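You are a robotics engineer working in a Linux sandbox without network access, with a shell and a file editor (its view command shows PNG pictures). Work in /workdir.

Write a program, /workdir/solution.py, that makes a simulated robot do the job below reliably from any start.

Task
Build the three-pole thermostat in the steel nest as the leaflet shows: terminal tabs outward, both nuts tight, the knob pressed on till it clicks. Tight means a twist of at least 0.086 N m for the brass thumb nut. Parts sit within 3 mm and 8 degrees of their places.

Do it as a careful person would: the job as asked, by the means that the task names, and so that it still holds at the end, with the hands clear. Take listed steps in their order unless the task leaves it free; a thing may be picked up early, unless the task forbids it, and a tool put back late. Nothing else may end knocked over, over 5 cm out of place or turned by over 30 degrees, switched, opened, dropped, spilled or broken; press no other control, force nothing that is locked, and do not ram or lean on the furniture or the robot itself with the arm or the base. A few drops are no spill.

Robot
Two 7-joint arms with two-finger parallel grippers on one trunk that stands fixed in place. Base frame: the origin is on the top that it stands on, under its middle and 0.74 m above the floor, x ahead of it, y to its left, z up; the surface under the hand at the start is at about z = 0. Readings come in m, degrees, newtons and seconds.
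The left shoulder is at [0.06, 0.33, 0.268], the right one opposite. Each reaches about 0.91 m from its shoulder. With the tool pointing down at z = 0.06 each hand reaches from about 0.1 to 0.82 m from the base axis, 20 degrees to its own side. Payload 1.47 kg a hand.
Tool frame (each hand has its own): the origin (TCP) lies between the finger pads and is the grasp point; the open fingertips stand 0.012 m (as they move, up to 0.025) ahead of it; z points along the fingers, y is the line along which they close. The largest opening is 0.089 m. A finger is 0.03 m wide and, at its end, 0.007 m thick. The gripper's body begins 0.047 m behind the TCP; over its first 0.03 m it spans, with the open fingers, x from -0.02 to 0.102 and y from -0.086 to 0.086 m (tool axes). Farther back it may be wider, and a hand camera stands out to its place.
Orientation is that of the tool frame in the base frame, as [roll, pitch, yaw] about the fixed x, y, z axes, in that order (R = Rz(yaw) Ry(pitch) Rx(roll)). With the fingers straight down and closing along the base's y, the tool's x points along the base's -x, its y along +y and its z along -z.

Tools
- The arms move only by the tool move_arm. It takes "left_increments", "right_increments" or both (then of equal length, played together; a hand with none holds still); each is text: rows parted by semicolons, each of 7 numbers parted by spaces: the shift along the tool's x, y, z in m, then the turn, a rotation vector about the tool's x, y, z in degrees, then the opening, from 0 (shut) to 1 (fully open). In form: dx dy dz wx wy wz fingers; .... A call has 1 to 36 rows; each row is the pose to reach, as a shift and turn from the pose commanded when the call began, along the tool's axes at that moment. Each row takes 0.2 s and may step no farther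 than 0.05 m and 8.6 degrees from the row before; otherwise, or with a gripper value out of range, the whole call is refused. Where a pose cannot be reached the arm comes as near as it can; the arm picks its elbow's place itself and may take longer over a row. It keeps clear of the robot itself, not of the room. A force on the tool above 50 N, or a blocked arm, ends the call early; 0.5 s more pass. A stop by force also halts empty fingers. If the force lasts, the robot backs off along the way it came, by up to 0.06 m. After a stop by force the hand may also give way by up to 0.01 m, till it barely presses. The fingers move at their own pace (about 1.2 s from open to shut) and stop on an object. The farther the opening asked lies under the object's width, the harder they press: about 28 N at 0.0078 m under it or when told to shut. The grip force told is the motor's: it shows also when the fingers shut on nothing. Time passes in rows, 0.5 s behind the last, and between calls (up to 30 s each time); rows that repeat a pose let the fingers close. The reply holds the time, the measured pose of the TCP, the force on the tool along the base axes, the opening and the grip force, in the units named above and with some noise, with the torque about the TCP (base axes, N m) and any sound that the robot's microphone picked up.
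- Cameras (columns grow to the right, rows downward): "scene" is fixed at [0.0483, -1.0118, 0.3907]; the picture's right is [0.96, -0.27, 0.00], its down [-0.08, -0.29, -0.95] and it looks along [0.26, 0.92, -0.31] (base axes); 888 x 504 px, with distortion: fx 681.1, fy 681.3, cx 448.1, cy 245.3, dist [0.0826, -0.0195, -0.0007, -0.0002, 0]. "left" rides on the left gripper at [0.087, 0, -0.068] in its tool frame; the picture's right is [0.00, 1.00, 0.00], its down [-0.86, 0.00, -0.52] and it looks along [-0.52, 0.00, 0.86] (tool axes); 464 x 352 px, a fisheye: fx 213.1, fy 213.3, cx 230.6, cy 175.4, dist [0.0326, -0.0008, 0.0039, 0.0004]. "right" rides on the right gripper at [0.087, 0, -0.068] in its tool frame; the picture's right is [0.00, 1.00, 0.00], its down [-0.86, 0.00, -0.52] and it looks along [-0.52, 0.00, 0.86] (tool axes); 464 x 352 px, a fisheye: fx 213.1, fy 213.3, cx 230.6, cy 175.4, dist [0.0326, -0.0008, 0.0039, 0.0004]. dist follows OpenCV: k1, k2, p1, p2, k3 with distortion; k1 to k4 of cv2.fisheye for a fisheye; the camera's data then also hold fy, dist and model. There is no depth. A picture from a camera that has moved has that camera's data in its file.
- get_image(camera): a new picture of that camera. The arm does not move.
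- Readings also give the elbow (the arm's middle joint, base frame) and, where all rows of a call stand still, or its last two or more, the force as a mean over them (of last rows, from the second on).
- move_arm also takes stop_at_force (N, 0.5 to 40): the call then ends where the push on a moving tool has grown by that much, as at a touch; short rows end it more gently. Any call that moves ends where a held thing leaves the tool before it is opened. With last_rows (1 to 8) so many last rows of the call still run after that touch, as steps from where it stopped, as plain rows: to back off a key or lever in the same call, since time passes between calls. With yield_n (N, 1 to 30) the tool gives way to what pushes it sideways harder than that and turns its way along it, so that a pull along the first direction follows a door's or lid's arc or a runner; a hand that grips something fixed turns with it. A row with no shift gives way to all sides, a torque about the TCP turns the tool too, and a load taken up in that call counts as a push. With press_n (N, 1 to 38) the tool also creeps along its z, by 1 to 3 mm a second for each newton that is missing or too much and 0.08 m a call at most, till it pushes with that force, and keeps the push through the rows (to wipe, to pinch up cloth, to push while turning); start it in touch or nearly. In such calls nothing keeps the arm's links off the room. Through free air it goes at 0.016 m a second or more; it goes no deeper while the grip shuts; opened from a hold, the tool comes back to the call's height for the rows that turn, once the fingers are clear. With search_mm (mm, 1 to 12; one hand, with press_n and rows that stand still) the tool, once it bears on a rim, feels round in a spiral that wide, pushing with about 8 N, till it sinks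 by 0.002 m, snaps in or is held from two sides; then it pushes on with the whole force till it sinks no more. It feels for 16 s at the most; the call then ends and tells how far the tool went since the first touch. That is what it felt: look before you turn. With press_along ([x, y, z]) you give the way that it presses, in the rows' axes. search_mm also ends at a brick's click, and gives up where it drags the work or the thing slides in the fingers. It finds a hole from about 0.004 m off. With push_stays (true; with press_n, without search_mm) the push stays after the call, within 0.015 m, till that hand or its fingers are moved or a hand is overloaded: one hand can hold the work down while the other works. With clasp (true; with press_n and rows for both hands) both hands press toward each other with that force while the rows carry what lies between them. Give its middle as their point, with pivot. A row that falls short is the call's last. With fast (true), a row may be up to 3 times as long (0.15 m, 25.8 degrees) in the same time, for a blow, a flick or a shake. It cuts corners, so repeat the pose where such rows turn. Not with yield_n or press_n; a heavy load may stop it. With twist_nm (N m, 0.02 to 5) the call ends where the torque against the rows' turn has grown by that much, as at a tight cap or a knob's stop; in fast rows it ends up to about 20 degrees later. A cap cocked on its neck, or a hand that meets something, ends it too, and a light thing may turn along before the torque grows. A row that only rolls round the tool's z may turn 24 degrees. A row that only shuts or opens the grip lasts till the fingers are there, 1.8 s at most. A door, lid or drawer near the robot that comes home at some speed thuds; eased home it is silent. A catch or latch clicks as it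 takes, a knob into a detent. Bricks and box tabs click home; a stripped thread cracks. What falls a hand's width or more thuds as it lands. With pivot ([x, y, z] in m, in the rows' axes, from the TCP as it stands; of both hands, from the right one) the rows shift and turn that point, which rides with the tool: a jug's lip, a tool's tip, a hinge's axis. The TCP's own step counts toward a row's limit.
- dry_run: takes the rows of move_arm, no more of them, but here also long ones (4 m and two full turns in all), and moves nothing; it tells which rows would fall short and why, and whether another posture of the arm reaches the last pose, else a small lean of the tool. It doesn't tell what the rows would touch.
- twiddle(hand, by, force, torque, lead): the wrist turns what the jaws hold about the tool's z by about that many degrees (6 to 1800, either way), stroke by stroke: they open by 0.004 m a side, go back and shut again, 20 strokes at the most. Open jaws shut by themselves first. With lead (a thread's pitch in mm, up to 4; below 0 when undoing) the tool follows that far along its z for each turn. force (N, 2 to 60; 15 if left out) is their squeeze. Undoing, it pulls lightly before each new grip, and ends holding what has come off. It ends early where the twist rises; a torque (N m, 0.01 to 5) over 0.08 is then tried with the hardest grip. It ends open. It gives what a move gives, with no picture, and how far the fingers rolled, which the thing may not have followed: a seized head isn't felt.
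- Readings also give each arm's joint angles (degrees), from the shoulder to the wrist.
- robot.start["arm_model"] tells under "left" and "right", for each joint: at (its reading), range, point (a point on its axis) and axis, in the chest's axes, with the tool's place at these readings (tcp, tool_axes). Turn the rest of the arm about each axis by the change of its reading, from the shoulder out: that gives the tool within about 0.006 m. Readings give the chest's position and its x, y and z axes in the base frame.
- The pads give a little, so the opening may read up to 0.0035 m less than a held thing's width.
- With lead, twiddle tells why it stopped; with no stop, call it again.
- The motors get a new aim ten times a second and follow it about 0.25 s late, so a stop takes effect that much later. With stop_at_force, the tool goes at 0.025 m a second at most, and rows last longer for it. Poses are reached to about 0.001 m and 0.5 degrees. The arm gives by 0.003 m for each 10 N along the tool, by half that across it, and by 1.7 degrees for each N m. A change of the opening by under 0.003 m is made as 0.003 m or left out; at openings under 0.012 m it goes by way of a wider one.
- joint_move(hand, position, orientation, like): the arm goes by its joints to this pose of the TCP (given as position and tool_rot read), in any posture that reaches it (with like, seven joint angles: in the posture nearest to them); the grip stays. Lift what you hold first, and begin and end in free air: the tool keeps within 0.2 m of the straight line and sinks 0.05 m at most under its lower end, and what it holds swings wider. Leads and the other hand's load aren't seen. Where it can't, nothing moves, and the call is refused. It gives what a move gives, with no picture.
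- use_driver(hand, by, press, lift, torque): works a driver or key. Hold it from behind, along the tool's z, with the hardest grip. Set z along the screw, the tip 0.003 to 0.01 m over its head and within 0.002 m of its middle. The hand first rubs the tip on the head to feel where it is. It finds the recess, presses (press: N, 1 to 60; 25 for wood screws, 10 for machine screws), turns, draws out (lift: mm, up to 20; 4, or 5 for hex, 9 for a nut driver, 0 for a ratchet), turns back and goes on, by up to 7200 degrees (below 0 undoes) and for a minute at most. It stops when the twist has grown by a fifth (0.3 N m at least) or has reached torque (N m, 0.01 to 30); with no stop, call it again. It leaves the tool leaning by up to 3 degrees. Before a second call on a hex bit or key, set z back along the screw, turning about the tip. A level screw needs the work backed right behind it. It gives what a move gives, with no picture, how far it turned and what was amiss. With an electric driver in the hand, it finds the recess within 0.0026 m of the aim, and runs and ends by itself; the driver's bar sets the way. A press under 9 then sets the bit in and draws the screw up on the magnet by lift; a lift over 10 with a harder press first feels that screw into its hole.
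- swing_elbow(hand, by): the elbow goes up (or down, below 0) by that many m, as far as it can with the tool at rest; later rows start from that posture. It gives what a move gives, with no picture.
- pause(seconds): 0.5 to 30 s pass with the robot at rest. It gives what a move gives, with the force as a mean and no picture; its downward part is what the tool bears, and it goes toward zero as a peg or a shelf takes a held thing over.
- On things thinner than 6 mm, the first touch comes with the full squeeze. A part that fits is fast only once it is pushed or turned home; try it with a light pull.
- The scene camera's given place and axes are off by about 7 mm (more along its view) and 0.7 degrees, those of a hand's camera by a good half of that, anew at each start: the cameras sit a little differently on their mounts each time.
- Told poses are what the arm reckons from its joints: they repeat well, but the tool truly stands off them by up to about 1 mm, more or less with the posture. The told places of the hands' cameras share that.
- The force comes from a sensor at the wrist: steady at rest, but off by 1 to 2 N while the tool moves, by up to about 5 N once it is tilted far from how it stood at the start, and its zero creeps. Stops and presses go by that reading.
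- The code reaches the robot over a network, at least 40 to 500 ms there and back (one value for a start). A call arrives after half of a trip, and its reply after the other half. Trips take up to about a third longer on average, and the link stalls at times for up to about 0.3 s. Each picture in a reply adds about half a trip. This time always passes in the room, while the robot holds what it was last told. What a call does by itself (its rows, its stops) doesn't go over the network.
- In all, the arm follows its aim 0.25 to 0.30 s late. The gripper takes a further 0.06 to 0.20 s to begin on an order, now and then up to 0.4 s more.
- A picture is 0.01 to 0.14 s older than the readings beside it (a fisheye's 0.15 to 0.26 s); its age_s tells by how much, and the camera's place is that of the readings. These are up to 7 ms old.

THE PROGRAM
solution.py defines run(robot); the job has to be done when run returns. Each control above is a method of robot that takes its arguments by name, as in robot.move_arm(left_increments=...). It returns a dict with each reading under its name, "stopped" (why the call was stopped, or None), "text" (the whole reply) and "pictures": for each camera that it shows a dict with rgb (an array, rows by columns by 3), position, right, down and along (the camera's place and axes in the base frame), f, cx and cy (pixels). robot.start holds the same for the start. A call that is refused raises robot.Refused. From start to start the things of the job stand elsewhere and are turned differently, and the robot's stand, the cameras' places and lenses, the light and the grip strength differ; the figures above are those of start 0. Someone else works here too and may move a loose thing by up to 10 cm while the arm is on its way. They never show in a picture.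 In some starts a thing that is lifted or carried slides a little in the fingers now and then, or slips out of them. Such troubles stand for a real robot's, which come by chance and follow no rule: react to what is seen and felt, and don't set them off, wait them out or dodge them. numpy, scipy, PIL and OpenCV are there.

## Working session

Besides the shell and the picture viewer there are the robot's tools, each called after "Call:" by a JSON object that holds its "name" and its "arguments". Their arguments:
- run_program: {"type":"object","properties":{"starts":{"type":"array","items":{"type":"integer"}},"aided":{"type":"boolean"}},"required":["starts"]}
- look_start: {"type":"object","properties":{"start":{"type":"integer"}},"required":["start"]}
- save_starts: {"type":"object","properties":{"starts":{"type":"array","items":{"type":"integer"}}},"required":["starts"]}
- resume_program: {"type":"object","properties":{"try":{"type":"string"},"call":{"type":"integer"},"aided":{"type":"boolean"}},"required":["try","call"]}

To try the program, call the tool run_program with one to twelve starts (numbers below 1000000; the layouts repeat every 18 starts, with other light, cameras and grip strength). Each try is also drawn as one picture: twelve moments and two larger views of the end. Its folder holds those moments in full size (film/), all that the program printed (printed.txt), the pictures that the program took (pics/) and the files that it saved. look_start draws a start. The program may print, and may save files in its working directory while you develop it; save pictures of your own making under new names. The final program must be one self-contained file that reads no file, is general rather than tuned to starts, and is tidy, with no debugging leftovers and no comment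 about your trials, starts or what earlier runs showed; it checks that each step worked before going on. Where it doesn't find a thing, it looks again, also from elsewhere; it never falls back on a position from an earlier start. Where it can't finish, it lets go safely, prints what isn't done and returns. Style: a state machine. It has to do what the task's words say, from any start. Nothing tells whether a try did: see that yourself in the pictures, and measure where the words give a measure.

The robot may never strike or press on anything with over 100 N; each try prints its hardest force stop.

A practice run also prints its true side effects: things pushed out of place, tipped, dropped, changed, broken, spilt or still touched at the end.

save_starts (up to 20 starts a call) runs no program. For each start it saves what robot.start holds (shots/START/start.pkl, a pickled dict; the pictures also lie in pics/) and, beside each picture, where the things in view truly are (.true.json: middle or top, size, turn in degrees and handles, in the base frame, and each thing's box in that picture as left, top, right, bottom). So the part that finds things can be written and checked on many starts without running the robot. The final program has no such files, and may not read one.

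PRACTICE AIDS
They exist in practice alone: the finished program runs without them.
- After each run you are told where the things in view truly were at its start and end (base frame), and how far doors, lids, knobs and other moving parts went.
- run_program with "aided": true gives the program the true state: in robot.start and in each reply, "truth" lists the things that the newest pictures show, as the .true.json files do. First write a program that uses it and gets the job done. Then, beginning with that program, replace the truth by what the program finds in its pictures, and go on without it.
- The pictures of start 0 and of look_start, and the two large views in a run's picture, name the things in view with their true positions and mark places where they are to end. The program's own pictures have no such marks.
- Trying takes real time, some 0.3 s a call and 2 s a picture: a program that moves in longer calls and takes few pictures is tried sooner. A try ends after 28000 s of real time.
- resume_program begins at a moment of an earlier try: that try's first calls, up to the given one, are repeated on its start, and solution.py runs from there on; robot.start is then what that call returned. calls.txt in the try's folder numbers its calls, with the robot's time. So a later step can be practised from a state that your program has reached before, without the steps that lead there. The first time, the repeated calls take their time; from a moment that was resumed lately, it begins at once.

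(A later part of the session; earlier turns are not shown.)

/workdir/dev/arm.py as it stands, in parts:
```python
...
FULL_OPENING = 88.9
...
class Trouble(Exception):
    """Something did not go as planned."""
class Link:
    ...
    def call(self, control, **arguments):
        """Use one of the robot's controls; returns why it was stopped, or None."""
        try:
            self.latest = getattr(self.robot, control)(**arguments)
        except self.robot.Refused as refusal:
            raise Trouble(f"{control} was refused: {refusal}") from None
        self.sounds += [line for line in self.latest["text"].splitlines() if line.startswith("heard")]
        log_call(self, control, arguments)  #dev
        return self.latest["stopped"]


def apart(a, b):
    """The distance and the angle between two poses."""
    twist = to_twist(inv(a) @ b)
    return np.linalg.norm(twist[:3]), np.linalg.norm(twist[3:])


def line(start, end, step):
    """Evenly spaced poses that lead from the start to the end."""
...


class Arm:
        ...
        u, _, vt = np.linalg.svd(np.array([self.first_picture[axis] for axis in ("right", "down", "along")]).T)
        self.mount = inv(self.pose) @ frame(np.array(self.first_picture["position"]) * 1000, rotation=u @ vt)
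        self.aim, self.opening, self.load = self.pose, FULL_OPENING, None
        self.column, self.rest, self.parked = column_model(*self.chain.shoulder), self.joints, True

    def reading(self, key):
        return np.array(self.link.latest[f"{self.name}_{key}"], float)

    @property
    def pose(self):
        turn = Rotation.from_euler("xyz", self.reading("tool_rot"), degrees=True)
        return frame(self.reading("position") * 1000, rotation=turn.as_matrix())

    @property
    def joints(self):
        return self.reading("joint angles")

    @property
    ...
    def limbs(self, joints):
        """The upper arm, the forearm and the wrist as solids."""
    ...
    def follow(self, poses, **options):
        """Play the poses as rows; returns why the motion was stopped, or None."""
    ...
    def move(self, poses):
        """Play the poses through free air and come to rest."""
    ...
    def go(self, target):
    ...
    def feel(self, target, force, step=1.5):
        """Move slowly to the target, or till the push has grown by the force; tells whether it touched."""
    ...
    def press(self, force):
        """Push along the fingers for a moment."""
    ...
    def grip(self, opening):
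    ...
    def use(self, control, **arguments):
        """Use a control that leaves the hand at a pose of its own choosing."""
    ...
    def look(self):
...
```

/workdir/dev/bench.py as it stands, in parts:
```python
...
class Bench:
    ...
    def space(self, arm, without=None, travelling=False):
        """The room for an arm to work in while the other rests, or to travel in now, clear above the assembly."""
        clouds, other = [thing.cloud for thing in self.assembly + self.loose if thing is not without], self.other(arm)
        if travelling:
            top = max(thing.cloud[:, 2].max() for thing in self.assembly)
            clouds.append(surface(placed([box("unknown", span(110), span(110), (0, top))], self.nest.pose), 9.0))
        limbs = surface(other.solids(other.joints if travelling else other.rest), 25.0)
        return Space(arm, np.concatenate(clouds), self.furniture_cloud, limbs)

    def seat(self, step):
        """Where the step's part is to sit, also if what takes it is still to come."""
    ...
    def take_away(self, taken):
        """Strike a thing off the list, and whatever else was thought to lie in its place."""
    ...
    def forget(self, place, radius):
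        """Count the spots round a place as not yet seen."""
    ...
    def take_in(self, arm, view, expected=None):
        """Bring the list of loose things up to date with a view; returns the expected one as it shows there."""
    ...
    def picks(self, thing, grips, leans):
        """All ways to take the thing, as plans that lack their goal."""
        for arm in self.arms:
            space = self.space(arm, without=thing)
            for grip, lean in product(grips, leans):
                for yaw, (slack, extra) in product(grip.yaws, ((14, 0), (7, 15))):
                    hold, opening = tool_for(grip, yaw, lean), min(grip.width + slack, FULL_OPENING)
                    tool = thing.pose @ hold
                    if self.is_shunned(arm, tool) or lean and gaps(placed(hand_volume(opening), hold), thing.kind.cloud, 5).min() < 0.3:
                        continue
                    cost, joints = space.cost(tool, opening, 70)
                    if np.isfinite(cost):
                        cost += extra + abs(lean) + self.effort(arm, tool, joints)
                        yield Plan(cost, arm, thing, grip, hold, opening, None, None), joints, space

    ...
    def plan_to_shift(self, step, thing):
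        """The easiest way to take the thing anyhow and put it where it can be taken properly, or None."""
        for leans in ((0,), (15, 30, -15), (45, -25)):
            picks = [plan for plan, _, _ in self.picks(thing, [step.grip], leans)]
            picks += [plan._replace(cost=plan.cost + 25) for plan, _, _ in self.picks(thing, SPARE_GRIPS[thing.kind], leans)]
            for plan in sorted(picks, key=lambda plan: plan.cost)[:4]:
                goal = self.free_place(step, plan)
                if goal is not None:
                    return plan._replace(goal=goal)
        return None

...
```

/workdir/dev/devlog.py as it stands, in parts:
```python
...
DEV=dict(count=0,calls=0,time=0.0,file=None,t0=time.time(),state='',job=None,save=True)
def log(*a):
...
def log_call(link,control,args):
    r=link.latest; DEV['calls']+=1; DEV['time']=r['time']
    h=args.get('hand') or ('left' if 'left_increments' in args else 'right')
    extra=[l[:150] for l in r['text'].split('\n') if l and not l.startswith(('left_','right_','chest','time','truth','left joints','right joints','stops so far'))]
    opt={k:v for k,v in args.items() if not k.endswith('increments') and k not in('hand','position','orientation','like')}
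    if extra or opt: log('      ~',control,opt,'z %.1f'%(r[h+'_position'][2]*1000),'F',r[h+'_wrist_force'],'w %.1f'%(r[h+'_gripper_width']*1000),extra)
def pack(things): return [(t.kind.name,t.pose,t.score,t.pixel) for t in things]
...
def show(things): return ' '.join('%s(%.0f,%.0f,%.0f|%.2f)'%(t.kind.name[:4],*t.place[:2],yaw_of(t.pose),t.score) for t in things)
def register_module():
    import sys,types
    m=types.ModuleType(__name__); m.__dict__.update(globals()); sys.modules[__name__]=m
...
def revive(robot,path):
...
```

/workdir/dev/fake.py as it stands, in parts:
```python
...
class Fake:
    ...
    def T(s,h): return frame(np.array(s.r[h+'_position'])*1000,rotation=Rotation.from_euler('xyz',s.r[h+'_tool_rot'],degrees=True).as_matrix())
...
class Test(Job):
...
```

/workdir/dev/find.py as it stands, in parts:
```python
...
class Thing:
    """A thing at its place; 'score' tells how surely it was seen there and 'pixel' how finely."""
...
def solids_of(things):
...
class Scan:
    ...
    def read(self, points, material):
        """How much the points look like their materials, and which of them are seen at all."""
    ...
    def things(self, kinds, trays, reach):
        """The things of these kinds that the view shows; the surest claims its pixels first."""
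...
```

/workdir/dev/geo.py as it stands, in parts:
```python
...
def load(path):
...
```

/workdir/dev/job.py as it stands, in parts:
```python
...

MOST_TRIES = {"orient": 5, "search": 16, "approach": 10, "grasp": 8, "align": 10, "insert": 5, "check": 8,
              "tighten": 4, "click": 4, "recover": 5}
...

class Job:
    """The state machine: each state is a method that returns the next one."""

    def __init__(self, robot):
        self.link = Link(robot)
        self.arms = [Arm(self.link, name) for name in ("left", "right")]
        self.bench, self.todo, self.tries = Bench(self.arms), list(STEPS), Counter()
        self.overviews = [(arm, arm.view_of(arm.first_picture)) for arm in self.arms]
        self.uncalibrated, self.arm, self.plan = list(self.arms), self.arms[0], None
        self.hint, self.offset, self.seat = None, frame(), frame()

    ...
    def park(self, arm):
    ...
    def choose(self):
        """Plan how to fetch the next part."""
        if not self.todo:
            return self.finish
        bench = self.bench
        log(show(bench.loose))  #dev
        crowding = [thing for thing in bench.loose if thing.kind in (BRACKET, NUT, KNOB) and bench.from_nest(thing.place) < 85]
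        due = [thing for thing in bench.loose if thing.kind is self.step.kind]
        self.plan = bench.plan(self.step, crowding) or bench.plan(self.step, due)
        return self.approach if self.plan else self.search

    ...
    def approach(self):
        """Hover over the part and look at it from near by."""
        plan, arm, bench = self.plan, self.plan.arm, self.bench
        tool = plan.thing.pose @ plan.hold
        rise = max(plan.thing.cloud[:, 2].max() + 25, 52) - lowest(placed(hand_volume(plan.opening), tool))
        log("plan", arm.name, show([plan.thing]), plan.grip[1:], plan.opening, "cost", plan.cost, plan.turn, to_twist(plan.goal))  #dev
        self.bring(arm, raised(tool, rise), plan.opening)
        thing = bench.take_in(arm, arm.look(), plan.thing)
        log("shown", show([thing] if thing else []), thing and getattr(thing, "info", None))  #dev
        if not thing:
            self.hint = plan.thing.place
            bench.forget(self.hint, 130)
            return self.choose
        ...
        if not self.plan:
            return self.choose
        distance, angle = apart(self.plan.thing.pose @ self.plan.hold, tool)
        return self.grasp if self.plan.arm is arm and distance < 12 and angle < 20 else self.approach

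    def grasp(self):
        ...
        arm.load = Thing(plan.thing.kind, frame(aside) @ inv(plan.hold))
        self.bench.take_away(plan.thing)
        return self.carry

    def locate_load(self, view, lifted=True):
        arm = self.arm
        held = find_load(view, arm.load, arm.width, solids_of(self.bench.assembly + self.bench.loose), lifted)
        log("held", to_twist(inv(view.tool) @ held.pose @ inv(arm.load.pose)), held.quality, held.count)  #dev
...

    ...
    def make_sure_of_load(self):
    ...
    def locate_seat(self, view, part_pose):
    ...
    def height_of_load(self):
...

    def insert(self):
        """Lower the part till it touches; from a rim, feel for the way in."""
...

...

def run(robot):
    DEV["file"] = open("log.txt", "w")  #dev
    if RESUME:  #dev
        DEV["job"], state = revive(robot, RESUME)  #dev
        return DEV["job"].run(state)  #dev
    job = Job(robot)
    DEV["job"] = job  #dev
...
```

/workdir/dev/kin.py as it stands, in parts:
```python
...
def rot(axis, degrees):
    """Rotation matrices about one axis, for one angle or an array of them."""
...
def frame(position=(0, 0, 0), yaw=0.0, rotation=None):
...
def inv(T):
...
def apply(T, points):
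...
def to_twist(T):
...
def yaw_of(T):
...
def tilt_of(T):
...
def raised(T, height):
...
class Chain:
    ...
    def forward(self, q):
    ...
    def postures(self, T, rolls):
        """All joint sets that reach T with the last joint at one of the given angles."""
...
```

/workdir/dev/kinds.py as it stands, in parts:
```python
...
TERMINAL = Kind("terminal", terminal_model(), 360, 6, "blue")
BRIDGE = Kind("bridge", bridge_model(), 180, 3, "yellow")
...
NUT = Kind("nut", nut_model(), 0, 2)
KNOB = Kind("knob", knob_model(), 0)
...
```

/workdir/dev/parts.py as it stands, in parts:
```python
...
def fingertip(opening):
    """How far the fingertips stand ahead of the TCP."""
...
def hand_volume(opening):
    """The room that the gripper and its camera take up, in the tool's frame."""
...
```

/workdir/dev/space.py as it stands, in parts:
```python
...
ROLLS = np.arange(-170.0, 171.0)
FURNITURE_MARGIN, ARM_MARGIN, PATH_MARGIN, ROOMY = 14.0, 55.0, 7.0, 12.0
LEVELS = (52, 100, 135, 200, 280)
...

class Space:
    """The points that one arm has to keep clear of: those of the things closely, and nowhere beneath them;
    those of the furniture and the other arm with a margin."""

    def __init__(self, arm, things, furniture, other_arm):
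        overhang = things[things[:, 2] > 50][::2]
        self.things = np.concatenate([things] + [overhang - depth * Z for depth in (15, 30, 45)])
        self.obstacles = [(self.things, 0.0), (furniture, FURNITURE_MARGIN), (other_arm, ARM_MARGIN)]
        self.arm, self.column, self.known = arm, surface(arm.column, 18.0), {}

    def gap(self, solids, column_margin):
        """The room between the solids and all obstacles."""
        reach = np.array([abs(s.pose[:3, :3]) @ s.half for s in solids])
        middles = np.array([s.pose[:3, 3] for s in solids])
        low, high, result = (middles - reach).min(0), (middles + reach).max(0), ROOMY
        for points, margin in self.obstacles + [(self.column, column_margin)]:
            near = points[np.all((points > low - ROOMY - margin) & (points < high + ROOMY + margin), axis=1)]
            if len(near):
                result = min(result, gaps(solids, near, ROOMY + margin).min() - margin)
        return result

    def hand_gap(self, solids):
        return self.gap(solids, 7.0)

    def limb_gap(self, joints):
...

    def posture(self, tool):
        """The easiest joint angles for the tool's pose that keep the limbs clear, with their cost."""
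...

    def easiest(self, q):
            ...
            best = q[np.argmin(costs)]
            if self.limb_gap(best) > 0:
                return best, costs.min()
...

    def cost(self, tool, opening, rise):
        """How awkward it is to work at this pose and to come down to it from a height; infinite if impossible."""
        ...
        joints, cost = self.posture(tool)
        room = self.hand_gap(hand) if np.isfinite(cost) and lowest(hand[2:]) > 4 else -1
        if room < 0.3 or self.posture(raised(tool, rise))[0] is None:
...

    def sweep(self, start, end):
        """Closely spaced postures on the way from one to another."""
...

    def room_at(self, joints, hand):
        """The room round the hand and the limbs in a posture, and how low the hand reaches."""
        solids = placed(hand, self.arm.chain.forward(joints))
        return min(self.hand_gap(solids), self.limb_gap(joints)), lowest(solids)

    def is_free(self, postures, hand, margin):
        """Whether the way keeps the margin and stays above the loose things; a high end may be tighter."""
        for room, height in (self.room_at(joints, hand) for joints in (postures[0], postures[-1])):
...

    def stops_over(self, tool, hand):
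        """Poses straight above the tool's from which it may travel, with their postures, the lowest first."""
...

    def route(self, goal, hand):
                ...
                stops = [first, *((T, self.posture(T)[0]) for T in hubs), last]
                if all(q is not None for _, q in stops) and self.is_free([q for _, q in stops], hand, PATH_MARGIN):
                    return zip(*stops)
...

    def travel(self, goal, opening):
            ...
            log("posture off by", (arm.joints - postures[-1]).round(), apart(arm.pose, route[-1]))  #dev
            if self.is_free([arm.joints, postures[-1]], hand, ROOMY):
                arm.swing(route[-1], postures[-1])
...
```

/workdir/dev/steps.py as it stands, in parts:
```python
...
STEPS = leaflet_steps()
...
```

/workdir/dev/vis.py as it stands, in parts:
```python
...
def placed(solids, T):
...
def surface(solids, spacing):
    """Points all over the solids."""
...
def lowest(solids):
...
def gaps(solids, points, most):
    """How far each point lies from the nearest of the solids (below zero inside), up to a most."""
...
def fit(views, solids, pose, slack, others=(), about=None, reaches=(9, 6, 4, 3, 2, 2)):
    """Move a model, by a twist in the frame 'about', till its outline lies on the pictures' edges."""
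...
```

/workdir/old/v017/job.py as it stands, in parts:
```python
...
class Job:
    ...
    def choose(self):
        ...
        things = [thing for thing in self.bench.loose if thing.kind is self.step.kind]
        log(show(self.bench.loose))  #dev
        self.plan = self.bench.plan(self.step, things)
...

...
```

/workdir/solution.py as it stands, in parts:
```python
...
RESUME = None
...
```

```bash
cd /workdir/dev; python - <<'E'
s=open('job.py').read()
def between(a,b,new):
    global s
    i=s.index(a); j=s.index(b,i); s=s[:i]+new+s[j:]
between('MOST_TRIES =','class Job:','''MOST_TRIES = {"orient": 5, "search": 24, "approach": 20, "align": 14, "insert": 7, "check": 8, "tighten": 4, "click": 4,
              "recover": 12}
HOVER = 12.0
PECKING_RADII = (1.1, 1.8, 0.8, 2.4)
NUT_TORQUE, THREAD_PITCH, LEAST_RUN = 0.14, 0.8, 1400
KNOB_PUSHES = (12, 21, 29, 36, 42, 47)


''')
between('        self.hint, self.offset, self.seat =','    @property\n    def step','''        self.hint, self.offset, self.seat, self.source = None, frame(), frame(), frame()
        self.mishaps, self.given_up = 0, False

    def run(self, state):
        while state:
            self.tries[state.__name__] += 1
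            if self.tries[state.__name__] > MOST_TRIES.get(state.__name__, np.inf):
                state = self.report if self.given_up else self.give_up
            log("==", state.__name__, self.todo[0].name if self.todo else "")  #dev
            DEV["state"] = state.__name__  #dev
            try:
                state = state()
            except Trouble as trouble:
                print(f"{state.__name__}: {trouble}")
                log("TROUBLE", trouble)  #dev
                state = self.recover

''')
s=s.replace('''        if not self.todo:
            return self.finish
''','''        if self.given_up or not self.todo:
            return self.withdraw
''')
s=s.replace('''        distance, angle = apart(self.plan.thing.pose @ self.plan.hold, tool)
''','''        self.source = thing.pose
        distance, angle = apart(thing.pose @ self.plan.hold, tool)
''')
s=s.replace('''        self.bench.take_away(plan.thing)
''','''        self.bench.take_away(plan.thing)
        self.mishaps = 0
''')
s=s.replace('def locate_load(self, view, lifted=True):','def locate_load(self, view):').replace('self.bench.loose), lifted)','self.bench.loose))')
between('    def insert(self):','def run(robot):','''    def touch(self, aside):
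        """Lift the part a little and lower it, shifted aside, till it bears; returns its height over the seat."""
        arm, height = self.arm, self.height_of_load()
        tool, lift = self.seat @ inv(arm.load.pose) @ frame(aside), np.clip(self.step.entry + HOVER - height, 0, 4)
        arm.move([raised(arm.aim, lift), raised(tool, height + lift)])
        arm.feel(raised(tool, -10), 6)
        first = self.height_of_load()  #dev
        arm.press(9)
        log("touch", aside[:2], "%.1f %.1f" % (first, self.height_of_load()), "off", (inv(self.seat) @ arm.pose @ arm.load.pose)[:2, 3], "F", arm.force)  #dev
        self.make_sure_of_load()
        return self.height_of_load()

    def insert(self):
        """Lower the part into its seat; while it lands on the rim, try again a little to each side."""
        arm, step, attempt = self.arm, self.step, self.tries["insert"] - 1
        self.link.sounds.clear()
        if step.kind in (TERMINAL, BRIDGE, NUT):
            slide = self.touch(3 * (-1) ** attempt * Y) - step.entry
            arm.load.pose = frame(slide * Z) @ arm.load.pose
        ring = rot(Z, np.array([0, 120, 240, 60, 180, 300]) + 30 * attempt) @ X * PECKING_RADII[attempt % 4]
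        for aside in (np.zeros(3), *ring):
            if self.touch(aside) < step.short + min(3.0, (step.entry - step.short) / 2):
                return self.tighten if step.kind is NUT else self.release
        arm.go(raised(arm.aim, step.entry + HOVER - self.height_of_load()))
        if attempt == 2:
            self.put_back()
            return self.carry
        return self.align

    def turn_nut(self, way, **options):
        """Twiddle one way till something stops it; returns what that was and how far the fingers rolled."""
        arm, stopped, rolled = self.arm, None, 0.0
        while not stopped and rolled < 3300:
            stopped = arm.use("twiddle", by=1800 * way, lead=THREAD_PITCH * way, **options)
            rolled += max(abs(self.link.latest["fingers rolled"]), 100)
        arm.opening = arm.width
        log("rolled", rolled, "height", self.height_of_load())  #dev
        return stopped or "", rolled

    def tighten(self):
        """Run the nut down its thread till the wrist feels the torque; undo one that binds or does not take."""
        arm = self.arm
        stopped, rolled = self.turn_nut(1, torque=NUT_TORQUE)
        if "torque" in stopped and rolled > LEAST_RUN:
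            return self.release
        self.make_sure_of_load()
        if "come off" not in self.turn_nut(-1)[0]:
            return self.tighten
        arm.grip(0)
        if arm.feel(raised(arm.aim, self.step.entry + HOVER - self.height_of_load()), 4):
            return self.tighten
        return self.align

    def release(self):
        arm, step = self.arm, self.step
        arm.grip(self.plan.grip.width + step.release)
        arm.load = None
        arm.go(raised(arm.aim, step.kind.height - self.plan.grip.tip + 12))
        return self.click if step.kind is KNOB else self.check

    def click(self):
        """Press on the knob with shut fingers, harder and harder, till it snaps home."""
        arm = self.arm
        top = self.seat @ self.plan.hold
        top[:3, 3] = apply(self.seat, (0, 0, KNOB.height + fingertip(0)))
        arm.opening = 0
        arm.go(raised(top, 12))
        arm.grip(0)
        zero = arm.force
        arm.feel(raised(top, -6), 4)
        for push in KNOB_PUSHES:
            force = arm.force - zero
            shift = frame((force[0] / 3.5, force[1] / 3.5, (force[2] - push - 3 * self.tries["click"] + 3) / 2.6))
            if self.link.heard("snap") or arm.follow(line(arm.aim, shift @ arm.aim, 1.5) + [shift @ arm.aim] * 2):
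                break
            log("push", push, arm.force - zero, (arm.pose - top)[:3, 3])  #dev
        arm.go(raised(arm.aim, 45))
        arm.opening = 60
        arm.go(raised(top, 18))
        return self.check if self.link.heard("snap") else self.click

    def check(self):
        """See that the part sits in its seat; in doubt look again from elsewhere, then take it up anew."""
        arm, step, bench = self.arm, self.step, self.bench
        view = arm.look()
        self.locate_seat(view, self.seat)
        others = placed(solids_of(bench.assembly), self.offset)
        found = max((fit([view], step.kind.solids, raised(self.seat, height), (0.4, 0.4, 2, 1, 1, 2), others,
                         reaches=(5, 3, 2, 2)) for height in (0, 3, 6)), key=lambda found: found.quality)
        log("seated", to_twist(inv(self.seat) @ found.pose), found.quality, found.count)  #dev
        if found.quality > 0.45 and (inv(self.seat) @ found.pose)[2, 3] < min(3.2, 0.55 * step.entry):
            return self.go_on
        log("NOT SEATED")  #dev
        if self.tries["check"] % 2 or step.kind in (NUT, KNOB):
            arm.go(raised(arm.aim, 15))
            arm.go(arm.aim @ frame(yaw=-35 * np.sign(arm.joints[6])))
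            return self.check
        if found.quality < 0.45:
            raise Trouble(f"the {step.kind.name} is not in its seat")
        self.plan = self.plan._replace(thing=Thing(step.kind, found.pose), opening=self.plan.grip.width + step.release)
        return self.grasp

    def go_on(self):
        """Count the part to the assembly and turn to the next step."""
        step, bench = self.todo.pop(0), self.bench
        bench.assembly.append(Thing(step.kind, bench.seat(step)))
        bench.shunned.clear()
        self.tries.clear()
        self.hint = None
        return self.choose

    def put_back(self):
        """Change the plan so that the held part goes back to where it was taken."""
        self.bench.shunned.append((self.arm, self.plan.goal @ self.plan.hold))
        self.plan = self.plan._replace(goal=self.source, turn=None)

    def set_down(self):
        """Put the part on a free place, to be taken anew."""
        arm, plan = self.arm, self.plan
        tool = plan.goal @ inv(arm.load.pose)
        arm.feel(raised(tool, HOVER + 3), 6, step=5)
        arm.feel(raised(tool, -5), 5)
        if (arm.pose - tool)[2, 3] > 9 and self.mishaps < 4:
            raise Trouble(f"the place for the {arm.load.kind.name} is not free")
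        arm.grip(plan.opening)
        self.bench.loose.append(Thing(arm.load.kind, plan.goal))
        arm.load = None
        return self.choose

    def recover(self):
        """With a part in the fingers try again, then put it back, then put it down; else look at what has happened."""
        arm = self.arm
        if arm.load and arm.width > self.plan.grip.width - 4:
            self.mishaps += 1
            arm.grip(0)
            if self.mishaps == 2:
                self.put_back()
            if self.mishaps < 4:
                return self.carry
            self.plan = self.plan._replace(goal=raised(arm.aim @ arm.load.pose, -(arm.aim @ arm.load.pose)[2, 3]))
            return self.set_down
        if self.plan:
            self.hint = arm.pose[:3, 3] * (1, 1, 0)
            self.bench.forget(self.hint, 130)
            arm.load = None
            arm.grip(arm.width + 5)
        arm.go(raised(arm.aim, max(10, 150 - arm.aim[2, 3])))
        arm.grip(FULL_OPENING)
        if self.given_up:
            return self.withdraw
        if self.uncalibrated:
            return self.calibrate if self.bench.assembly else self.orient
        self.bench.take_in(arm, arm.look())
        return self.choose

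    def give_up(self):
        self.given_up, self.mishaps = True, 1
        self.tries = Counter(recover=6)
        return self.recover

    def withdraw(self):
        if self.bench.assembly:
            self.park(self.arm)
        return self.report

    def report(self):
        print("Not done: " + ", ".join(step.name for step in self.todo) if self.todo else "The thermostat is built.")


''')
s=s.replace('''    if RESUME:  #dev
        DEV["job"], state = revive(robot, RESUME)  #dev
        return DEV["job"].run(state)  #dev
''','')
open('job.py','w').write(s)
a=open('arm.py').read()
a=a.replace('''        return self.latest["stopped"]

''','''        return self.latest["stopped"]

    def heard(self, sound):
        return any(sound in line for line in self.sounds)

''',1)
open('arm.py','w').write(a)
d=open('devlog.py').read()
d=d[:d.index('def register_module')]
d=d.replace("if extra or opt: log(","if control=='move_arm' and DEV.get('q') is not None and DEV['q'][0]==h and abs(np.array(r[h+'_joint angles'])-DEV['q'][1]).max()>25: log('      q',np.round(r[h+'_joint angles']))\n    DEV['q']=h,np.array(r[h+'_joint angles'])\n    if extra or opt: log(")
d=d.replace("extra=[l[:150]","extra=[l[:150] if DEV['calls']>60 else l")
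open('devlog.py','w').write(d)
f=open('fake.py').read()
open('fake.py','w').write(f)
E
python build.py; (python fake.py 3 5 14 12 6 11 & python fake.py 0 1 4 10 16 8; wait) 2>&1 | cut -c1-250
```

```text
The thermostat is built.
0 t525 cpu28 sw20 swL93*shift(130,-110) swL21 teL27 teL55 teL29 teL45 teL29 teR35 brR18 brR26 brR31 yoR84*shift(291,49) yoR9 caR10 brR17 nuR16 nuR19 knR5
The thermostat is built.
1 t539 cpu41 sw21 swL13 teL59 teR29 teR46 teR47 teR81 teL104 brL18 brL26 brL39 yoR14 caL11 brL28 nuL13 nuR75*shift(452,-124) nuR10 knR30
The thermostat is built.
4 t528 cpu42 sw19 swL7 teL38 teL28 teL39 teL27 teL37 teL27 brL14 brL25 brL25 yoR7 caR19 brR82 nuR49*shift(501,-398) nuR8 nuR72*shift(501,-358) nuR7 knR0
carry: no free way for the right hand
carry: no free way for the right hand
carry: no free way for the right hand
carry: no free way for the right hand
carry: no free way for the right hand
carry: no free way for the right hand
carry: no free way for the right hand
carry: no free way for the right hand
carry: no free way for the right hand
carry: no free way for the right hand
carry: no free way for the right hand
carry: no free way for the right hand
carry: no free way for the right hand
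Not done: nut 2, knob
3 t609 cpu132 sw11 swR56*shift(433,-189) swR10 teR42 teR26 teR45 teR27 teR40 teR24 brR17 brR29 brR29 yoR18 caR21 brR19 nuR9 nuR117*shift(274,51) nuR120*shift(274,51) nuR120*shift(274,51) nuR120*shift(274,51) nuR120*shift(274,51) nuR120*shift(274,51) 
The thermostat is built.
10 t626 cpu32 sw20 swL75 teR44 teR36 teR49 teL102 teL63*shift(208,-77) teL40 teR61*shift(207,82) teR29 brR25 brR42 brL28 yoL10 caL23 brR69 nuR10 nuR15 knL21
The thermostat is built.
16 t495 cpu21 sw15 swL25 teL44 teL35 teL41 teL33 teL47 teL42 brL19 brL32 brL29 yoL14 caR20 brR93*shift(222,71) brR12 nuR7 nuR9 knR2
approach: no free way for the left hand
approach: no free way for the left hand
approach: no free way for the left hand
approach: no free way for the left hand
approach: no free way for the left hand
approach: no free way for the left hand
approach: no free way for the left hand
approach: no free way for the left hand
approach: no free way for the left hand
approach: no free way for the left hand
The thermostat is built.
5 t601 cpu42 sw8 swR95*shift(138,106) swR7 teR44 teR34 teR44 teR27 teR49 teL27 brL27 brL45 brL43 yoL15 caL26 brR41*shift(455,-137) brR14 nuR7 nuR25*shift(455,-97) nuR9 knR1
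The thermostat is built.
8 t539 cpu27 sw17 swL94*shift(487,256) swL14 teL60 teL37 teL51 teR36 teR47 teR36 brR15 brR28 brR28 yoR19 caR13 brL40 nuR12 nuR73 knR7
The thermostat is built.
14 t542 cpu30 sw17 swL98*shift(515,275) swL10 teL69 teL42 teR45 teR28 teR55 teR34 brR16 brR31 brR41 yoR57 caL33*shift(116,-125) caL22 brL13 nuL20 nuL30 knR5
The thermostat is built.
12 t548 cpu68 sw20 swR8 teR32 teR39 teR30 teR40 teR41 teR94 brR26 brR39 brR43 yoR15 caR8 brR93*shift(485,-252) brR16 nuR43*shift(445,-92) nuR10 nuL42*shift(205,-91) nuL17 knL24
The thermostat is built.
6 t472 cpu27 sw20 swR22 teR33 teR36 teR33 teR35 teR32 teR36 brR13 brR40 brR26 yoR8 caR23 brR86*shift(498,-308) brR11 nuR10 nuR70 knR13
The thermostat is built.
11 t556 cpu40 sw18 swR32 teR29 teR40 teR30 teR40 teR28 teL94 brL18 brL29 brL30 yoL13 caR6 brR16 nuR14 nuR72*shift(449,-98) nuR8 knL5
```

```bash
cd /workdir/dev; python fake.py -v 3 > /tmp/f3.txt 2>&1 & python fake.py -v 5 > /tmp/f5.txt 2>&1; wait; grep -A14 "== approach nut 2" /tmp/f3.txt | grep -v "== \|^ *[0-9]* *[0-9.]* [a-z]*(" | head -14 | cut -c1-200; grep -B4 "TROUBLE" /tmp/f5.txt | grep -E "plan|route" | head -14 | cut -c1-170; python - <<'E'
import pickle,numpy as np
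from kin import *
F=pickle.load(open('furn.pkl','rb'))
for n in (3,5): print(n,[ (T[:3,3].round(),round(yaw_of(T))) for T in F[n]])
E
```

```text
 218  415.3 plan right nut(78,-217,-53|1.00) (16, 2.5, 0.0, 8) 30 cost 128.97 None [274.04  51.23   0.     0.     0.   -53.  ]
 218  415.3 route right [429. -29. 304.] [  79. -213.  127.] [  11. -112.   59.  168.   48.  125.  -68.]
 219  417.6       q [-42.  -4.  79. 105.   4.  76.  36.]
 220  422.7       q [ 40. -72.  42. 169.  30.  94. -30.]
 221  424.2 posture off by [ 32.  37. -19.   5. -17. -32.  34.] (0.008216108609455295, 2.524705848105555e-06)
 222  425.7 shown nut(78,-217,-53|1.00) None
 225  430.2       q [   9.   24.   85.  161.  145.  -38. -134.]
 225  430.2       ~ move_arm {'stop_at_force': 9} z 30.9 F [0.0, 0.0, 0.0] w 30.0 []
 226  431.5 width 16.00 tool off [-0.01 -0.01 -0.01  0.   -0.   -0.  ]
carry: no free way for the right hand
 226  431.5 TROUBLE no free way for the right hand
--
 234  447.3 plan right nut(78,-217,-53|1.00) (16, 2.5, 0.0, 8) 30 cost 120.50 None [274.04  51.23   0.     0.     0.   -53.  ]
 234  447.3 route right [  79. -213.  127.] [  79. -213.  127.] [  11. -112.   59.  168.   48.  125.  -68.]
  13   34.3 plan left body(157,-187,30|1.00) (8.5, 32, 35.0, 0.0) 22.50 cost 64.77 None [ 135.16 -133.4     0.      0.      0.     30.  ]
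  13   34.3 route right [498.  31.  63.] [ 240. -544.  300.] [-50. -40.  -0. 139.  -0.  80.   0.]
  19   47.5 plan left body(157,-187,30|1.00) (8.5, 32, 35.0, 0.0) 22.50 cost 65.27 None [ 135.16 -133.4     0.      0.      0.     30.  ]
  22   51.4 plan left body(157,-187,30|1.00) (8.5, 32, 35.0, 0.0) 22.50 cost 66.24 None [ 135.16 -133.4     0.      0.      0.     30.  ]
  25   55.3 plan left body(157,-187,30|1.00) (8.5, 32, 35.0, 0.0) 22.50 cost 76.52 None [ 135.16 -133.4     0.      0.      0.     30.  ]
  28   59.2 plan left body(157,-187,30|1.00) (8.5, 32, 35.0, 0.0) 22.50 cost 78.18 None [ 135.16 -133.4     0.      0.      0.     30.  ]
  31   63.1 plan left body(157,-187,30|1.00) (8.5, 32, 35.0, 0.0) 22.50 cost 81.63 None [ 135.16 -133.4     0.      0.      0.     30.  ]
  34   67.0 plan left body(157,-187,30|1.00) (8.5, 32, 35.0, 0.0) 22.50 cost 81.74 None [ 135.16 -133.4     0.      0.      0.     30.  ]
  37   70.9 plan left body(157,-187,30|1.00) (8.5, 32, 35.0, 0.0) 22.50 cost 85.41 None [ 135.16 -133.4     0.      0.      0.     30.  ]
  40   74.8 plan left body(157,-187,30|1.00) (8.5, 32, 35.0, 0.0) 22.50 cost 94.97 None [ 135.16 -133.4     0.      0.      0.     30.  ]
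  43   78.7 plan left body(157,-187,30|1.00) (8.5, 32, 35.0, 0.0) 22.50 cost 121.12 None [ 135.16 -133.4     0.      0.      0.    -15.  ]
3 [(array([394., -29.,   0.]), 180), (array([ 465., -274.,   -0.]), 180)]
5 [(array([497.,  21.,   0.]), -1), (array([620., 195.,   0.]), -1)]
```

```bash
cd /workdir/dev; python - <<'E'
s=open('space.py').read()
def between(a,b,new):
    global s
    i=s.index(a); j=s.index(b,i); s=s[:i]+new+s[j:]
between('FURNITURE_MARGIN','LEVELS','''ROOMY = 12.0
# The margins to keep from the things, the furniture, the other arm and the arm's own column.
WORKING, PASSING = (0, 14, 55, 7), (7, 19, 45, 2)
''')
between('        self.obstacles =','    def posture(self','''        self.obstacles = self.things, furniture, other_arm, surface(arm.column, 18.0)
        self.arm, self.known = arm, {}

    def gap(self, solids, margins):
        """The room between the solids and all obstacles, beyond the margins."""
        reach = np.array([abs(s.pose[:3, :3]) @ s.half for s in solids])
        middles = np.array([s.pose[:3, 3] for s in solids])
        low, high, result = (middles - reach).min(0), (middles + reach).max(0), ROOMY
        for points, margin in zip(self.obstacles, margins):
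            near = points[np.all((points > low - ROOMY - margin) & (points < high + ROOMY + margin), axis=1)]
            if len(near):
                result = min(result, gaps(solids, near, ROOMY + margin).min() - margin)
        return result

    def limb_gap(self, joints, margins):
        return self.gap(self.arm.limbs(joints), np.subtract(margins, (0, 0, 0, 18)))

''')
s=s.replace('self.limb_gap(best) > 0','self.limb_gap(best, WORKING) > 0')
between('        room = self.hand_gap(hand)','    def sweep','''        room = self.gap(hand, WORKING) if np.isfinite(cost) and lowest(hand[2:]) > 4 else -1
        above = raised(tool, rise)
        if room < 0.3 or self.posture(above)[0] is None or self.gap(placed(hand_volume(opening), above), WORKING) < 0:
            return np.inf, joints
        return cost + 2.5 * (ROOMY - room), joints

''')
s=s.replace('min(self.hand_gap(solids), self.limb_gap(joints))','min(self.gap(solids, PASSING), self.limb_gap(joints, PASSING))')
s=s.replace('''    def is_free(self, postures, hand, margin):
        """Whether the way keeps the margin and stays above the loose things; a high end may be tighter."""''','''    def is_free(self, postures, hand, margin=0.0):
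        """Whether the way keeps the margins and stays above the loose things; a high end may be tighter."""''')
s=s.replace('hand, PATH_MARGIN)','hand)').replace('hand, ROOMY):','hand, 5):')
open('space.py','w').write(s)
b=open('bench.py').read()
b=b.replace('((0,), (15, 30, -15), (45, -25))','((0,), (15, -15, 30, -30), (45, -42))')
open('bench.py','w').write(b)
E
(python fake.py 3 14 12 6 11 2 7 9 13 & python fake.py 5 0 1 4 10 16 8 15 17; wait) 2>&1 | cut -c1-250 | grep -v "is built" | uniq -c
```

```text
     10 approach: no free way for the left hand
      1 5 t600 cpu58 sw8 swR95*shift(138,106) swR7 teR44 teR34 teR44 teR27 teR49 teL27 brL27 brL45 brL43 yoL15 caL26 brR41*shift(455,-137) brR14 nuR7 nuR25*shift(455,-97) nuR9 knR1
      1 0 t528 cpu38 sw21 swL93*shift(130,-110) swL21 teL27 teL55 teL29 teL45 teL29 teR35 brR18 brR26 brR31 yoR55*shift(291,49) yoR10 caR10 brR17 nuR16 nuR19 knR5
      4 carry: no free way for the right hand
      1 3 t552 cpu96 sw16 swR56*shift(433,-189) swR8 teR47 teR30 teR42 teR27 teR44 teR25 brR17 brR29 brR29 yoR18 caR21 brR19 nuR9 nuR85*shift(274,51) nuR91*shift(274,51) nuR12 knL44*shift(233,-68) knL2
      1 14 t543 cpu39 sw18 swL98*shift(515,275) swL10 teL69 teL42 teR45 teR28 teR55 teR34 brR16 brR31 brR41 yoR58 caL33*shift(116,-125) caL22 brL13 nuL20 nuL30 knR5
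      1 1 t528 cpu53 sw21 swL13 teL59 teR29 teR46 teR47 teR81 teL104 brL18 brL26 brL39 yoR14 caL11 brL28 nuL13 nuR42*shift(452,-124) nuR7 knR30
      1 4 t524 cpu55 sw16 swL7 teL38 teL28 teL39 teL27 teL37 teL27 brL14 brL25 brL25 yoR7 caR19 brR82 nuR40*shift(501,-358) nuR8 nuR49*shift(501,-398) nuR9 knR0
      1 12 t547 cpu82 sw20 swR8 teR32 teR39 teR30 teR40 teR41 teR94 brR26 brR39 brR43 yoR15 caR8 brR93*shift(485,-252) brR16 nuR47*shift(246,67) nuR10 nuR59*shift(445,-92) nuR17 knL23
      1 10 t568 cpu45 sw19 swL76 teR44 teR36 teR49 teL102 teL52*shift(208,-77) teL40 teL63*shift(208,-77) teL25 brL17 brL29 brL28 yoL10 caL23 brR70 nuR10 nuR15 knL21
      1 6 t464 cpu39 sw21 swR22 teR33 teR36 teR33 teR35 teR32 teR36 brR13 brR40 brR26 yoR8 caR23 brR65*shift(498,-308) brR11 nuR10 nuR69 knR13
      1 16 t497 cpu36 sw15 swL25 teL44 teL35 teL41 teL33 teL47 teL42 brL19 brL32 brL29 yoL14 caR20 brR93*shift(222,71) brR12 nuR7 nuR9 knR2
      1 11 t543 cpu60 sw19 swR32 teR29 teR40 teR30 teR40 teR28 teL94 brL18 brL29 brL30 yoL13 caR6 brR16 nuR14 nuR40*shift(449,-98) nuR8 knL5
      1 8 t544 cpu42 sw16 swL94*shift(487,256) swL14 teL60 teL37 teL51 teR36 teR47 teR36 brR15 brR28 brR28 yoR19 caR13 brL40 nuR12 nuR73 knR7
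      1 15 t466 cpu30 sw9 swL26 teL52 teL30 teL42 teL33 teL45 teL39 brL16 brL26 brL27 yoR17 caR33 brR11 nuR8 nuR8 knR16
      1 2 t485 cpu44 sw23 swR39*shift(495,-177) swR73 teR28 teR46 teR28 teR40 teR46 teR37 brR16 brR26 brR37 yoL38 caL9 brR17 nuR8 nuR55 knR10
      1 7 t477 cpu33 sw16 swL70 teL51 teL30 teL59 teL29 teL48 teL40 brL17 brL29 brL29 yoL10 caL27 brL26 nuR10 nuR45 knR6
      1 17 t464 cpu41 sw15 swL34 teL28 teL49 teL41 teL54 teL27 teR35 brR14 brR31 brR35 yoR12 caR12 brL40 nuL19 nuL12 knL0
      1 9 t506 cpu36 sw15 swL21 teL53 teL43 teR47 teR44 teR55 teR47 brR22 brL28 brL28 yoL9 caL27 brL17 nuR7 nuR79 knR1
      1 13 t485 cpu32 sw12 swL9 teL58 teL44 teL49 teR39 teR49 teR46 brR25 brR40 brL29 yoL21 caL21 brR16 nuR7 nuR42 knR3
```

```bash
cd /workdir/dev; cat > /tmp/dbgroute.py <<'E'
import sys; sys.path.insert(0,'/workdir/dev')
from fake import *
import space as SP
orig=SP.Space.route
class Stop(Exception): pass
def route(s,goal,hand):
    try: return orig(s,goal,hand)
    except Trouble:
        A,B=s.stops_over(s.arm.aim,hand),s.stops_over(goal,hand)
        def det(q):
            solids=placed(hand,s.arm.chain.forward(q)); r=[]
            for sol in (solids,s.arm.limbs(q)):
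                r+=[int(gaps(sol,p,99).min()) for p in s.obstacles]
            return r,int(lowest(solids))
        for tag,L in(('from',A),('to',B)):
            for T,q in L: print(tag,T[:3,3].round(),q.round(),det(q))
        print('now',s.arm.joints.round(), 'tilt',round(180-tilt_of(s.arm.aim)))
        for q in s.sweep(A[min(2,len(A)-1)][1],B[min(2,len(B)-1)][1])[::4]: print('  ',s.arm.chain.forward(q)[:3,3].round(),det(q))
        raise Stop
SP.Space.route=route
DEV['save']=False
n=int(sys.argv[1]); r=Fake(n); r.swings=0; r.width=0; j=Test(r); j.n=n; j.notes=[]; DEV['job']=j
try: j.run(j.orient)
except Stop: pass
E
python /tmp/dbgroute.py 5 > /tmp/a5.txt & python /tmp/dbgroute.py 3 > /tmp/a3.txt; wait; cat /tmp/a5.txt /tmp/a3.txt
```

```text
from [340. 330. 300.] [ 15. -41. -11. 139.  -7.  81.   8.] ([99, 36, 99, 99, 99, 29, 99, 77], 276)
from [340. 330. 304.] [ -0. -40.  -0. 139.  -0.  81.   0.] ([99, 36, 99, 99, 99, 59, 99, 78], 279)
now [ 15. -41. -11. 139.  -7.  81.   8.] tilt 0
from [  80. -215.   84.] [ 37. -38.  34. 171.  25.  76.  -6.] ([99, 88, 99, 26, 99, 16, 99, -9], 52)
from [  80. -215.  132.] [ 24. -54.  43. 166.  29.  94. -16.] ([99, 99, 99, 21, 99, 14, 99, 17], 100)
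to [276.  54.  84.] [ 60.  29.  -1. 102.   4.  79.   5.] ([8, 99, 99, 99, 99, 99, 99, 73], 51)
to [276.  54. 132.] [ 58.  25.   1. 100.   3.  86.   6.] ([33, 99, 99, 99, 99, 99, 99, 75], 99)
to [276.  54. 167.] [58. 22.  1. 97.  3. 90.  6.] ([66, 99, 99, 99, 99, 99, 99, 76], 134)
to [276.  54. 232.] [ 60.  20.  -2.  90.   4. 100.   6.] ([99, 99, 99, 99, 99, 99, 99, 78], 200)
to [276.  54. 312.] [ 59.  19.  -0.  77.   4. 113.   7.] ([99, 99, 99, 99, 99, 99, 99, 78], 280)
now [-55.  46. 103. 172. -40.  66.  46.] tilt 30
   [  80. -215.  132.] ([99, 99, 99, 21, 99, 14, 99, 17], 100)
   [  79. -167.  169.] ([99, 87, 99, 56, 99, 22, 99, 60], 136)
   [  90. -123.  202.] ([99, 81, 99, 99, 99, 34, 99, 82], 168)
   [114. -82. 224.] ([99, 81, 99, 99, 99, 50, 99, 93], 190)
   [148. -42. 232.] ([99, 99, 99, 99, 99, 68, 99, 99], 198)
   [188.  -5. 224.] ([99, 99, 99, 99, 99, 91, 99, 96], 190)
   [232.  27. 201.] ([99, 99, 99, 99, 99, 99, 99, 84], 168)
   [276.  54. 167.] ([66, 99, 99, 99, 99, 99, 99, 76], 134)Traceback (most recent call last):
  File "/tmp/dbgroute.py", line 7, in route
    try: return orig(s,goal,hand)
                ~~~~^^^^^^^^^^^^^
  File "/workdir/dev/space.py", line 107, in route
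    raise Trouble(f"no free way for the {self.arm.name} hand")
arm.Trouble: no free way for the left hand

During handling of the above exception, another exception occurred:

Traceback (most recent call last):
  File "/tmp/dbgroute.py", line 23, in <module>
    try: j.run(j.orient)
         ~~~~~^^^^^^^^^^
  File "/workdir/dev/job.py", line 32, in run
    state = state()
  File "/workdir/dev/job.py", line 128, in approach
    self.bring(arm, raised(tool, rise), plan.opening)
    ~~~~~~~~~~^^^^^^^^^^^^^^^^^^^^^^^^^^^^^^^^^^^^^^^
  File "/workdir/dev/job.py", line 52, in bring
    self.bench.space(arm, travelling=True).travel(goal, opening)
    ~~~~~~~~~~~~~~~~~~~~~~~~~~~~~~~~~~~~~~~~~~~~~^^^^^^^^^^^^^^^
  File "/workdir/dev/space.py", line 113, in travel
    route, postures = self.route(goal, hand)
                      ~~~~~~~~~~^^^^^^^^^^^^
  File "/tmp/dbgroute.py", line 18, in route
    for q in s.sweep(A[min(2,len(A)-1)][1],B[min(2,len(B)-1)][1])[::4]: print('  ',s.arm.chain.forward(q)[:3,3].round(),det(q))
                                           ~^^^^^^^^^^^^^^^^^
IndexError: list index out of range
```

```bash
cd /workdir/dev; python - <<'E'
s=open('space.py').read()
def between(a,b,new):
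    global s
    i=s.index(a); j=s.index(b,i); s=s[:i]+new+s[j:]
between('ROOMY = 12.0','LEVELS','''ROOMY, PASSING = 12.0, np.array([7, 5, -10, -5])
''')
between('class Space:','    def posture(self','''class Space:
    """The points that one arm has to keep clear of: those of the things closely, and nowhere beneath them;
    those of the furniture, the other arm and its own column with a margin each."""

    def __init__(self, arm, things, furniture, other_arm, leeway=0.0):
        overhang = things[things[:, 2] > 50][::2]
        self.things = np.concatenate([things] + [overhang - depth * Z for depth in (15, 30, 45)])
        self.obstacles = (self.things, 0), (furniture, 14), (other_arm, 55), (surface(arm.column, 18.0), 7)
        self.arm, self.leeway, self.known = arm, leeway, {}

    def room(self, solids):
        """The room between the solids and each sort of obstacle, beyond its margin."""
        reach = np.array([abs(s.pose[:3, :3]) @ s.half for s in solids]) + ROOMY
        middles = np.array([s.pose[:3, 3] for s in solids])
        low, high, rooms = (middles - reach).min(0), (middles + reach).max(0), []
        for points, margin in self.obstacles:
            near = points[np.all((points > low - margin) & (points < high + margin), axis=1)]
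            rooms.append(gaps(solids, near, ROOMY + margin).min() - margin if len(near) else ROOMY)
        return np.array(rooms)

    def limb_room(self, joints):
        return self.room(self.arm.limbs(joints)) + (0, 0, 0, 18)

''')
s=s.replace('self.limb_gap(best, WORKING) > 0','self.limb_room(best).min() > -self.leeway')
s=s.replace('self.gap(hand, WORKING) if','self.room(hand).min() if').replace('self.gap(placed(hand_volume(opening), above), WORKING) < 0','self.room(placed(hand_volume(opening), above)).min() < 0')
s=s.replace('min(self.gap(solids, PASSING), self.limb_gap(joints, PASSING))','np.minimum(self.room(solids), self.limb_room(joints))')
between('    def is_free','    def stops_over','''    def is_free(self, postures, hand, margins=PASSING):
        """Whether the way keeps the margins and stays above the loose things; it may be as tight as its ends."""
        for room, height in (self.room_at(joints, hand) for joints in (postures[0], postures[-1])):
            margins = np.minimum(margins, room - 2 + (ROOMY * (height < LEVELS[2] - 8), 0, 0, 0))
        way = (self.room_at(joints, hand) for a, b in zip(postures, postures[1:]) for joints in self.sweep(a, b))
        return all(np.all(room >= margins) and height > LEVELS[0] - 10 for room, height in way)

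''')
s=s.replace('hand, 5):','hand, PASSING + 4):')
s=s.replace('room - 2 + (ROOMY * (height < LEVELS[2] - 8), 0, 0, 0))','room - 2 + (99 * (height < LEVELS[2] - 8), 0, 0, 0))')
open('space.py','w').write(s)
b=open('bench.py').read()
b=b.replace('self.furniture_cloud, limbs)','self.furniture_cloud, limbs, 8.0 * travelling)')
b=b.replace('cost, joints = space.cost(tool, opening, 70)','cost, joints = space.cost(tool, opening, max(60, thing.kind.height + 25 - grip.tip))')
open('bench.py','w').write(b)
E
(python fake.py 3 14 12 6 11 2 7 9 13 & python fake.py 5 0 1 4 10 16 8 15 17; wait) 2>&1 | cut -c1-250 | grep -v "is built" | uniq -c | cut -c6-200
```

```text
 1 5 t555 cpu61 sw10 swL32*shift(135,-133) swL24 teL39 teL29 teL38 teL29 teL37 teL27 brL27 brL45 brL43 yoL16 caL26 brR41*shift(455,-137) brR14 nuR7 nuR25*shift(455,-97) nuR9 knR1
 1 0 t464 cpu43 sw17 swL79 teL27 teL55 teL29 teL45 teL29 teR35 brR18 brR26 brR31 yoR86 caR23 brR17 nuR16 nuR20 knR5
 1 3 t530 cpu107 sw16 swR56*shift(433,-189) swR8 teR47 teR30 teR42 teR27 teR44 teR25 brR17 brR29 brR29 yoR18 caR21 brR19 nuR9 nuR85*shift(274,51) nuR12 knL44*shift(233,-68) knL2
 1 14 t537 cpu60 sw19 swL61*shift(515,275) swL8 teL65 teL38 teL54 teR28 teR49 teR34 brR16 brR31 brR41 yoR57 caL33*shift(116,-125) caL22 brL13 nuL20 nuL30 knR5
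 1 1 t517 cpu71 sw24 swL13 teL59 teR29 teR46 teR47 teR81 teR33*shift(171,115) teR50 brR16 brR31 brR35 yoR15 caR28 brR22 nuL13 nuR43*shift(452,-124) nuR13 knR30
 1 4 t524 cpu63 sw20 swL7 teL38 teL28 teL39 teL27 teL37 teL27 brL14 brL25 brL25 yoR7 caR19 brR81 nuR40*shift(501,-358) nuR8 nuR49*shift(501,-398) nuR9 knR0
 1 12 t538 cpu82 sw19 swR8 teR32 teR39 teR30 teR40 teR41 teR94 brR26 brR39 brR43 yoR15 caR8 brR79 nuR43*shift(445,-92) nuR22 nuR98*shift(246,67) nuR12 knL23
 1 10 t567 cpu48 sw23 swL76 teR44 teR36 teR49 teL102 teL52*shift(208,-77) teL40 teL63*shift(208,-77) teL25 brL17 brL29 brL28 yoL10 caL23 brR71 nuR10 nuR15 knL21
 1 6 t471 cpu45 sw19 swR22 teR33 teR36 teR33 teR35 teR32 teR36 brR13 brR40 brR26 yoR8 caR15 brR66*shift(498,-308) brR12 nuR11 nuR69 knR14
 1 16 t470 cpu34 sw16 swL25 teL44 teL35 teL41 teL33 teL47 teL42 brL19 brL32 brL29 yoL14 caR20 brR79 nuR7 nuR9 knR2
 1 11 t527 cpu60 sw24 swR32 teR29 teR40 teR30 teR40 teR28 teR73 brR18 brR32 brR35 yoR21 caR5 brR15 nuR13 nuR40*shift(449,-98) nuR8 knL5
 1 8 t490 cpu35 sw19 swL74 teL34 teL51 teL37 teR45 teR36 teR48 brR24 brR40 brR39 yoR19 caR13 brL40 nuR12 nuR72 knR7
 1 15 t466 cpu28 sw10 swL26 teL52 teL30 teL42 teL33 teL45 teL39 brL16 brL26 brL27 yoR17 caR33 brR11 nuR8 nuR8 knR16
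 1 2 t485 cpu43 sw23 swR39*shift(495,-177) swR73 teR28 teR46 teR28 teR40 teR46 teR37 brR16 brR26 brR37 yoL38 caL9 brR17 nuR8 nuR55 knR10
 1 17 t464 cpu39 sw15 swL34 teL28 teL49 teL41 teL54 teL27 teR35 brR14 brR31 brR35 yoR12 caR12 brL40 nuL19 nuL12 knL0
 1 7 t477 cpu33 sw17 swL70 teL51 teL30 teL59 teL29 teL48 teL40 brL17 brL29 brL29 yoL10 caL27 brL26 nuR10 nuR45 knR6
 1 9 t506 cpu36 sw16 swL21 teL53 teL43 teR47 teR44 teR55 teR47 brR22 brL28 brL28 yoL9 caL27 brL17 nuR7 nuR79 knR1
 1 13 t485 cpu31 sw14 swL9 teL58 teL44 teL49 teR39 teR49 teR46 brR25 brR40 brL29 yoL21 caL20 brR16 nuR7 nuR42 knR3
```

```bash
cd /workdir/dev; sed -i 's/self.link.latest\["fingers rolled"\]/self.link.latest.get("fingers rolled", 0)/' job.py; cat > xshort.py <<'E'
from job import *
def run(robot):
    DEV["file"] = open("log.txt", "w")
    job = Job(robot); DEV["job"] = job
    job.todo = [s for s in STEPS if s.name in ("switch body", "terminal 1", "terminal 5", "yoke", "bracket", "nut 1", "knob")]
    job.run(job.orient)
E
python build.py exp xshort
```

```text
(no output)
```

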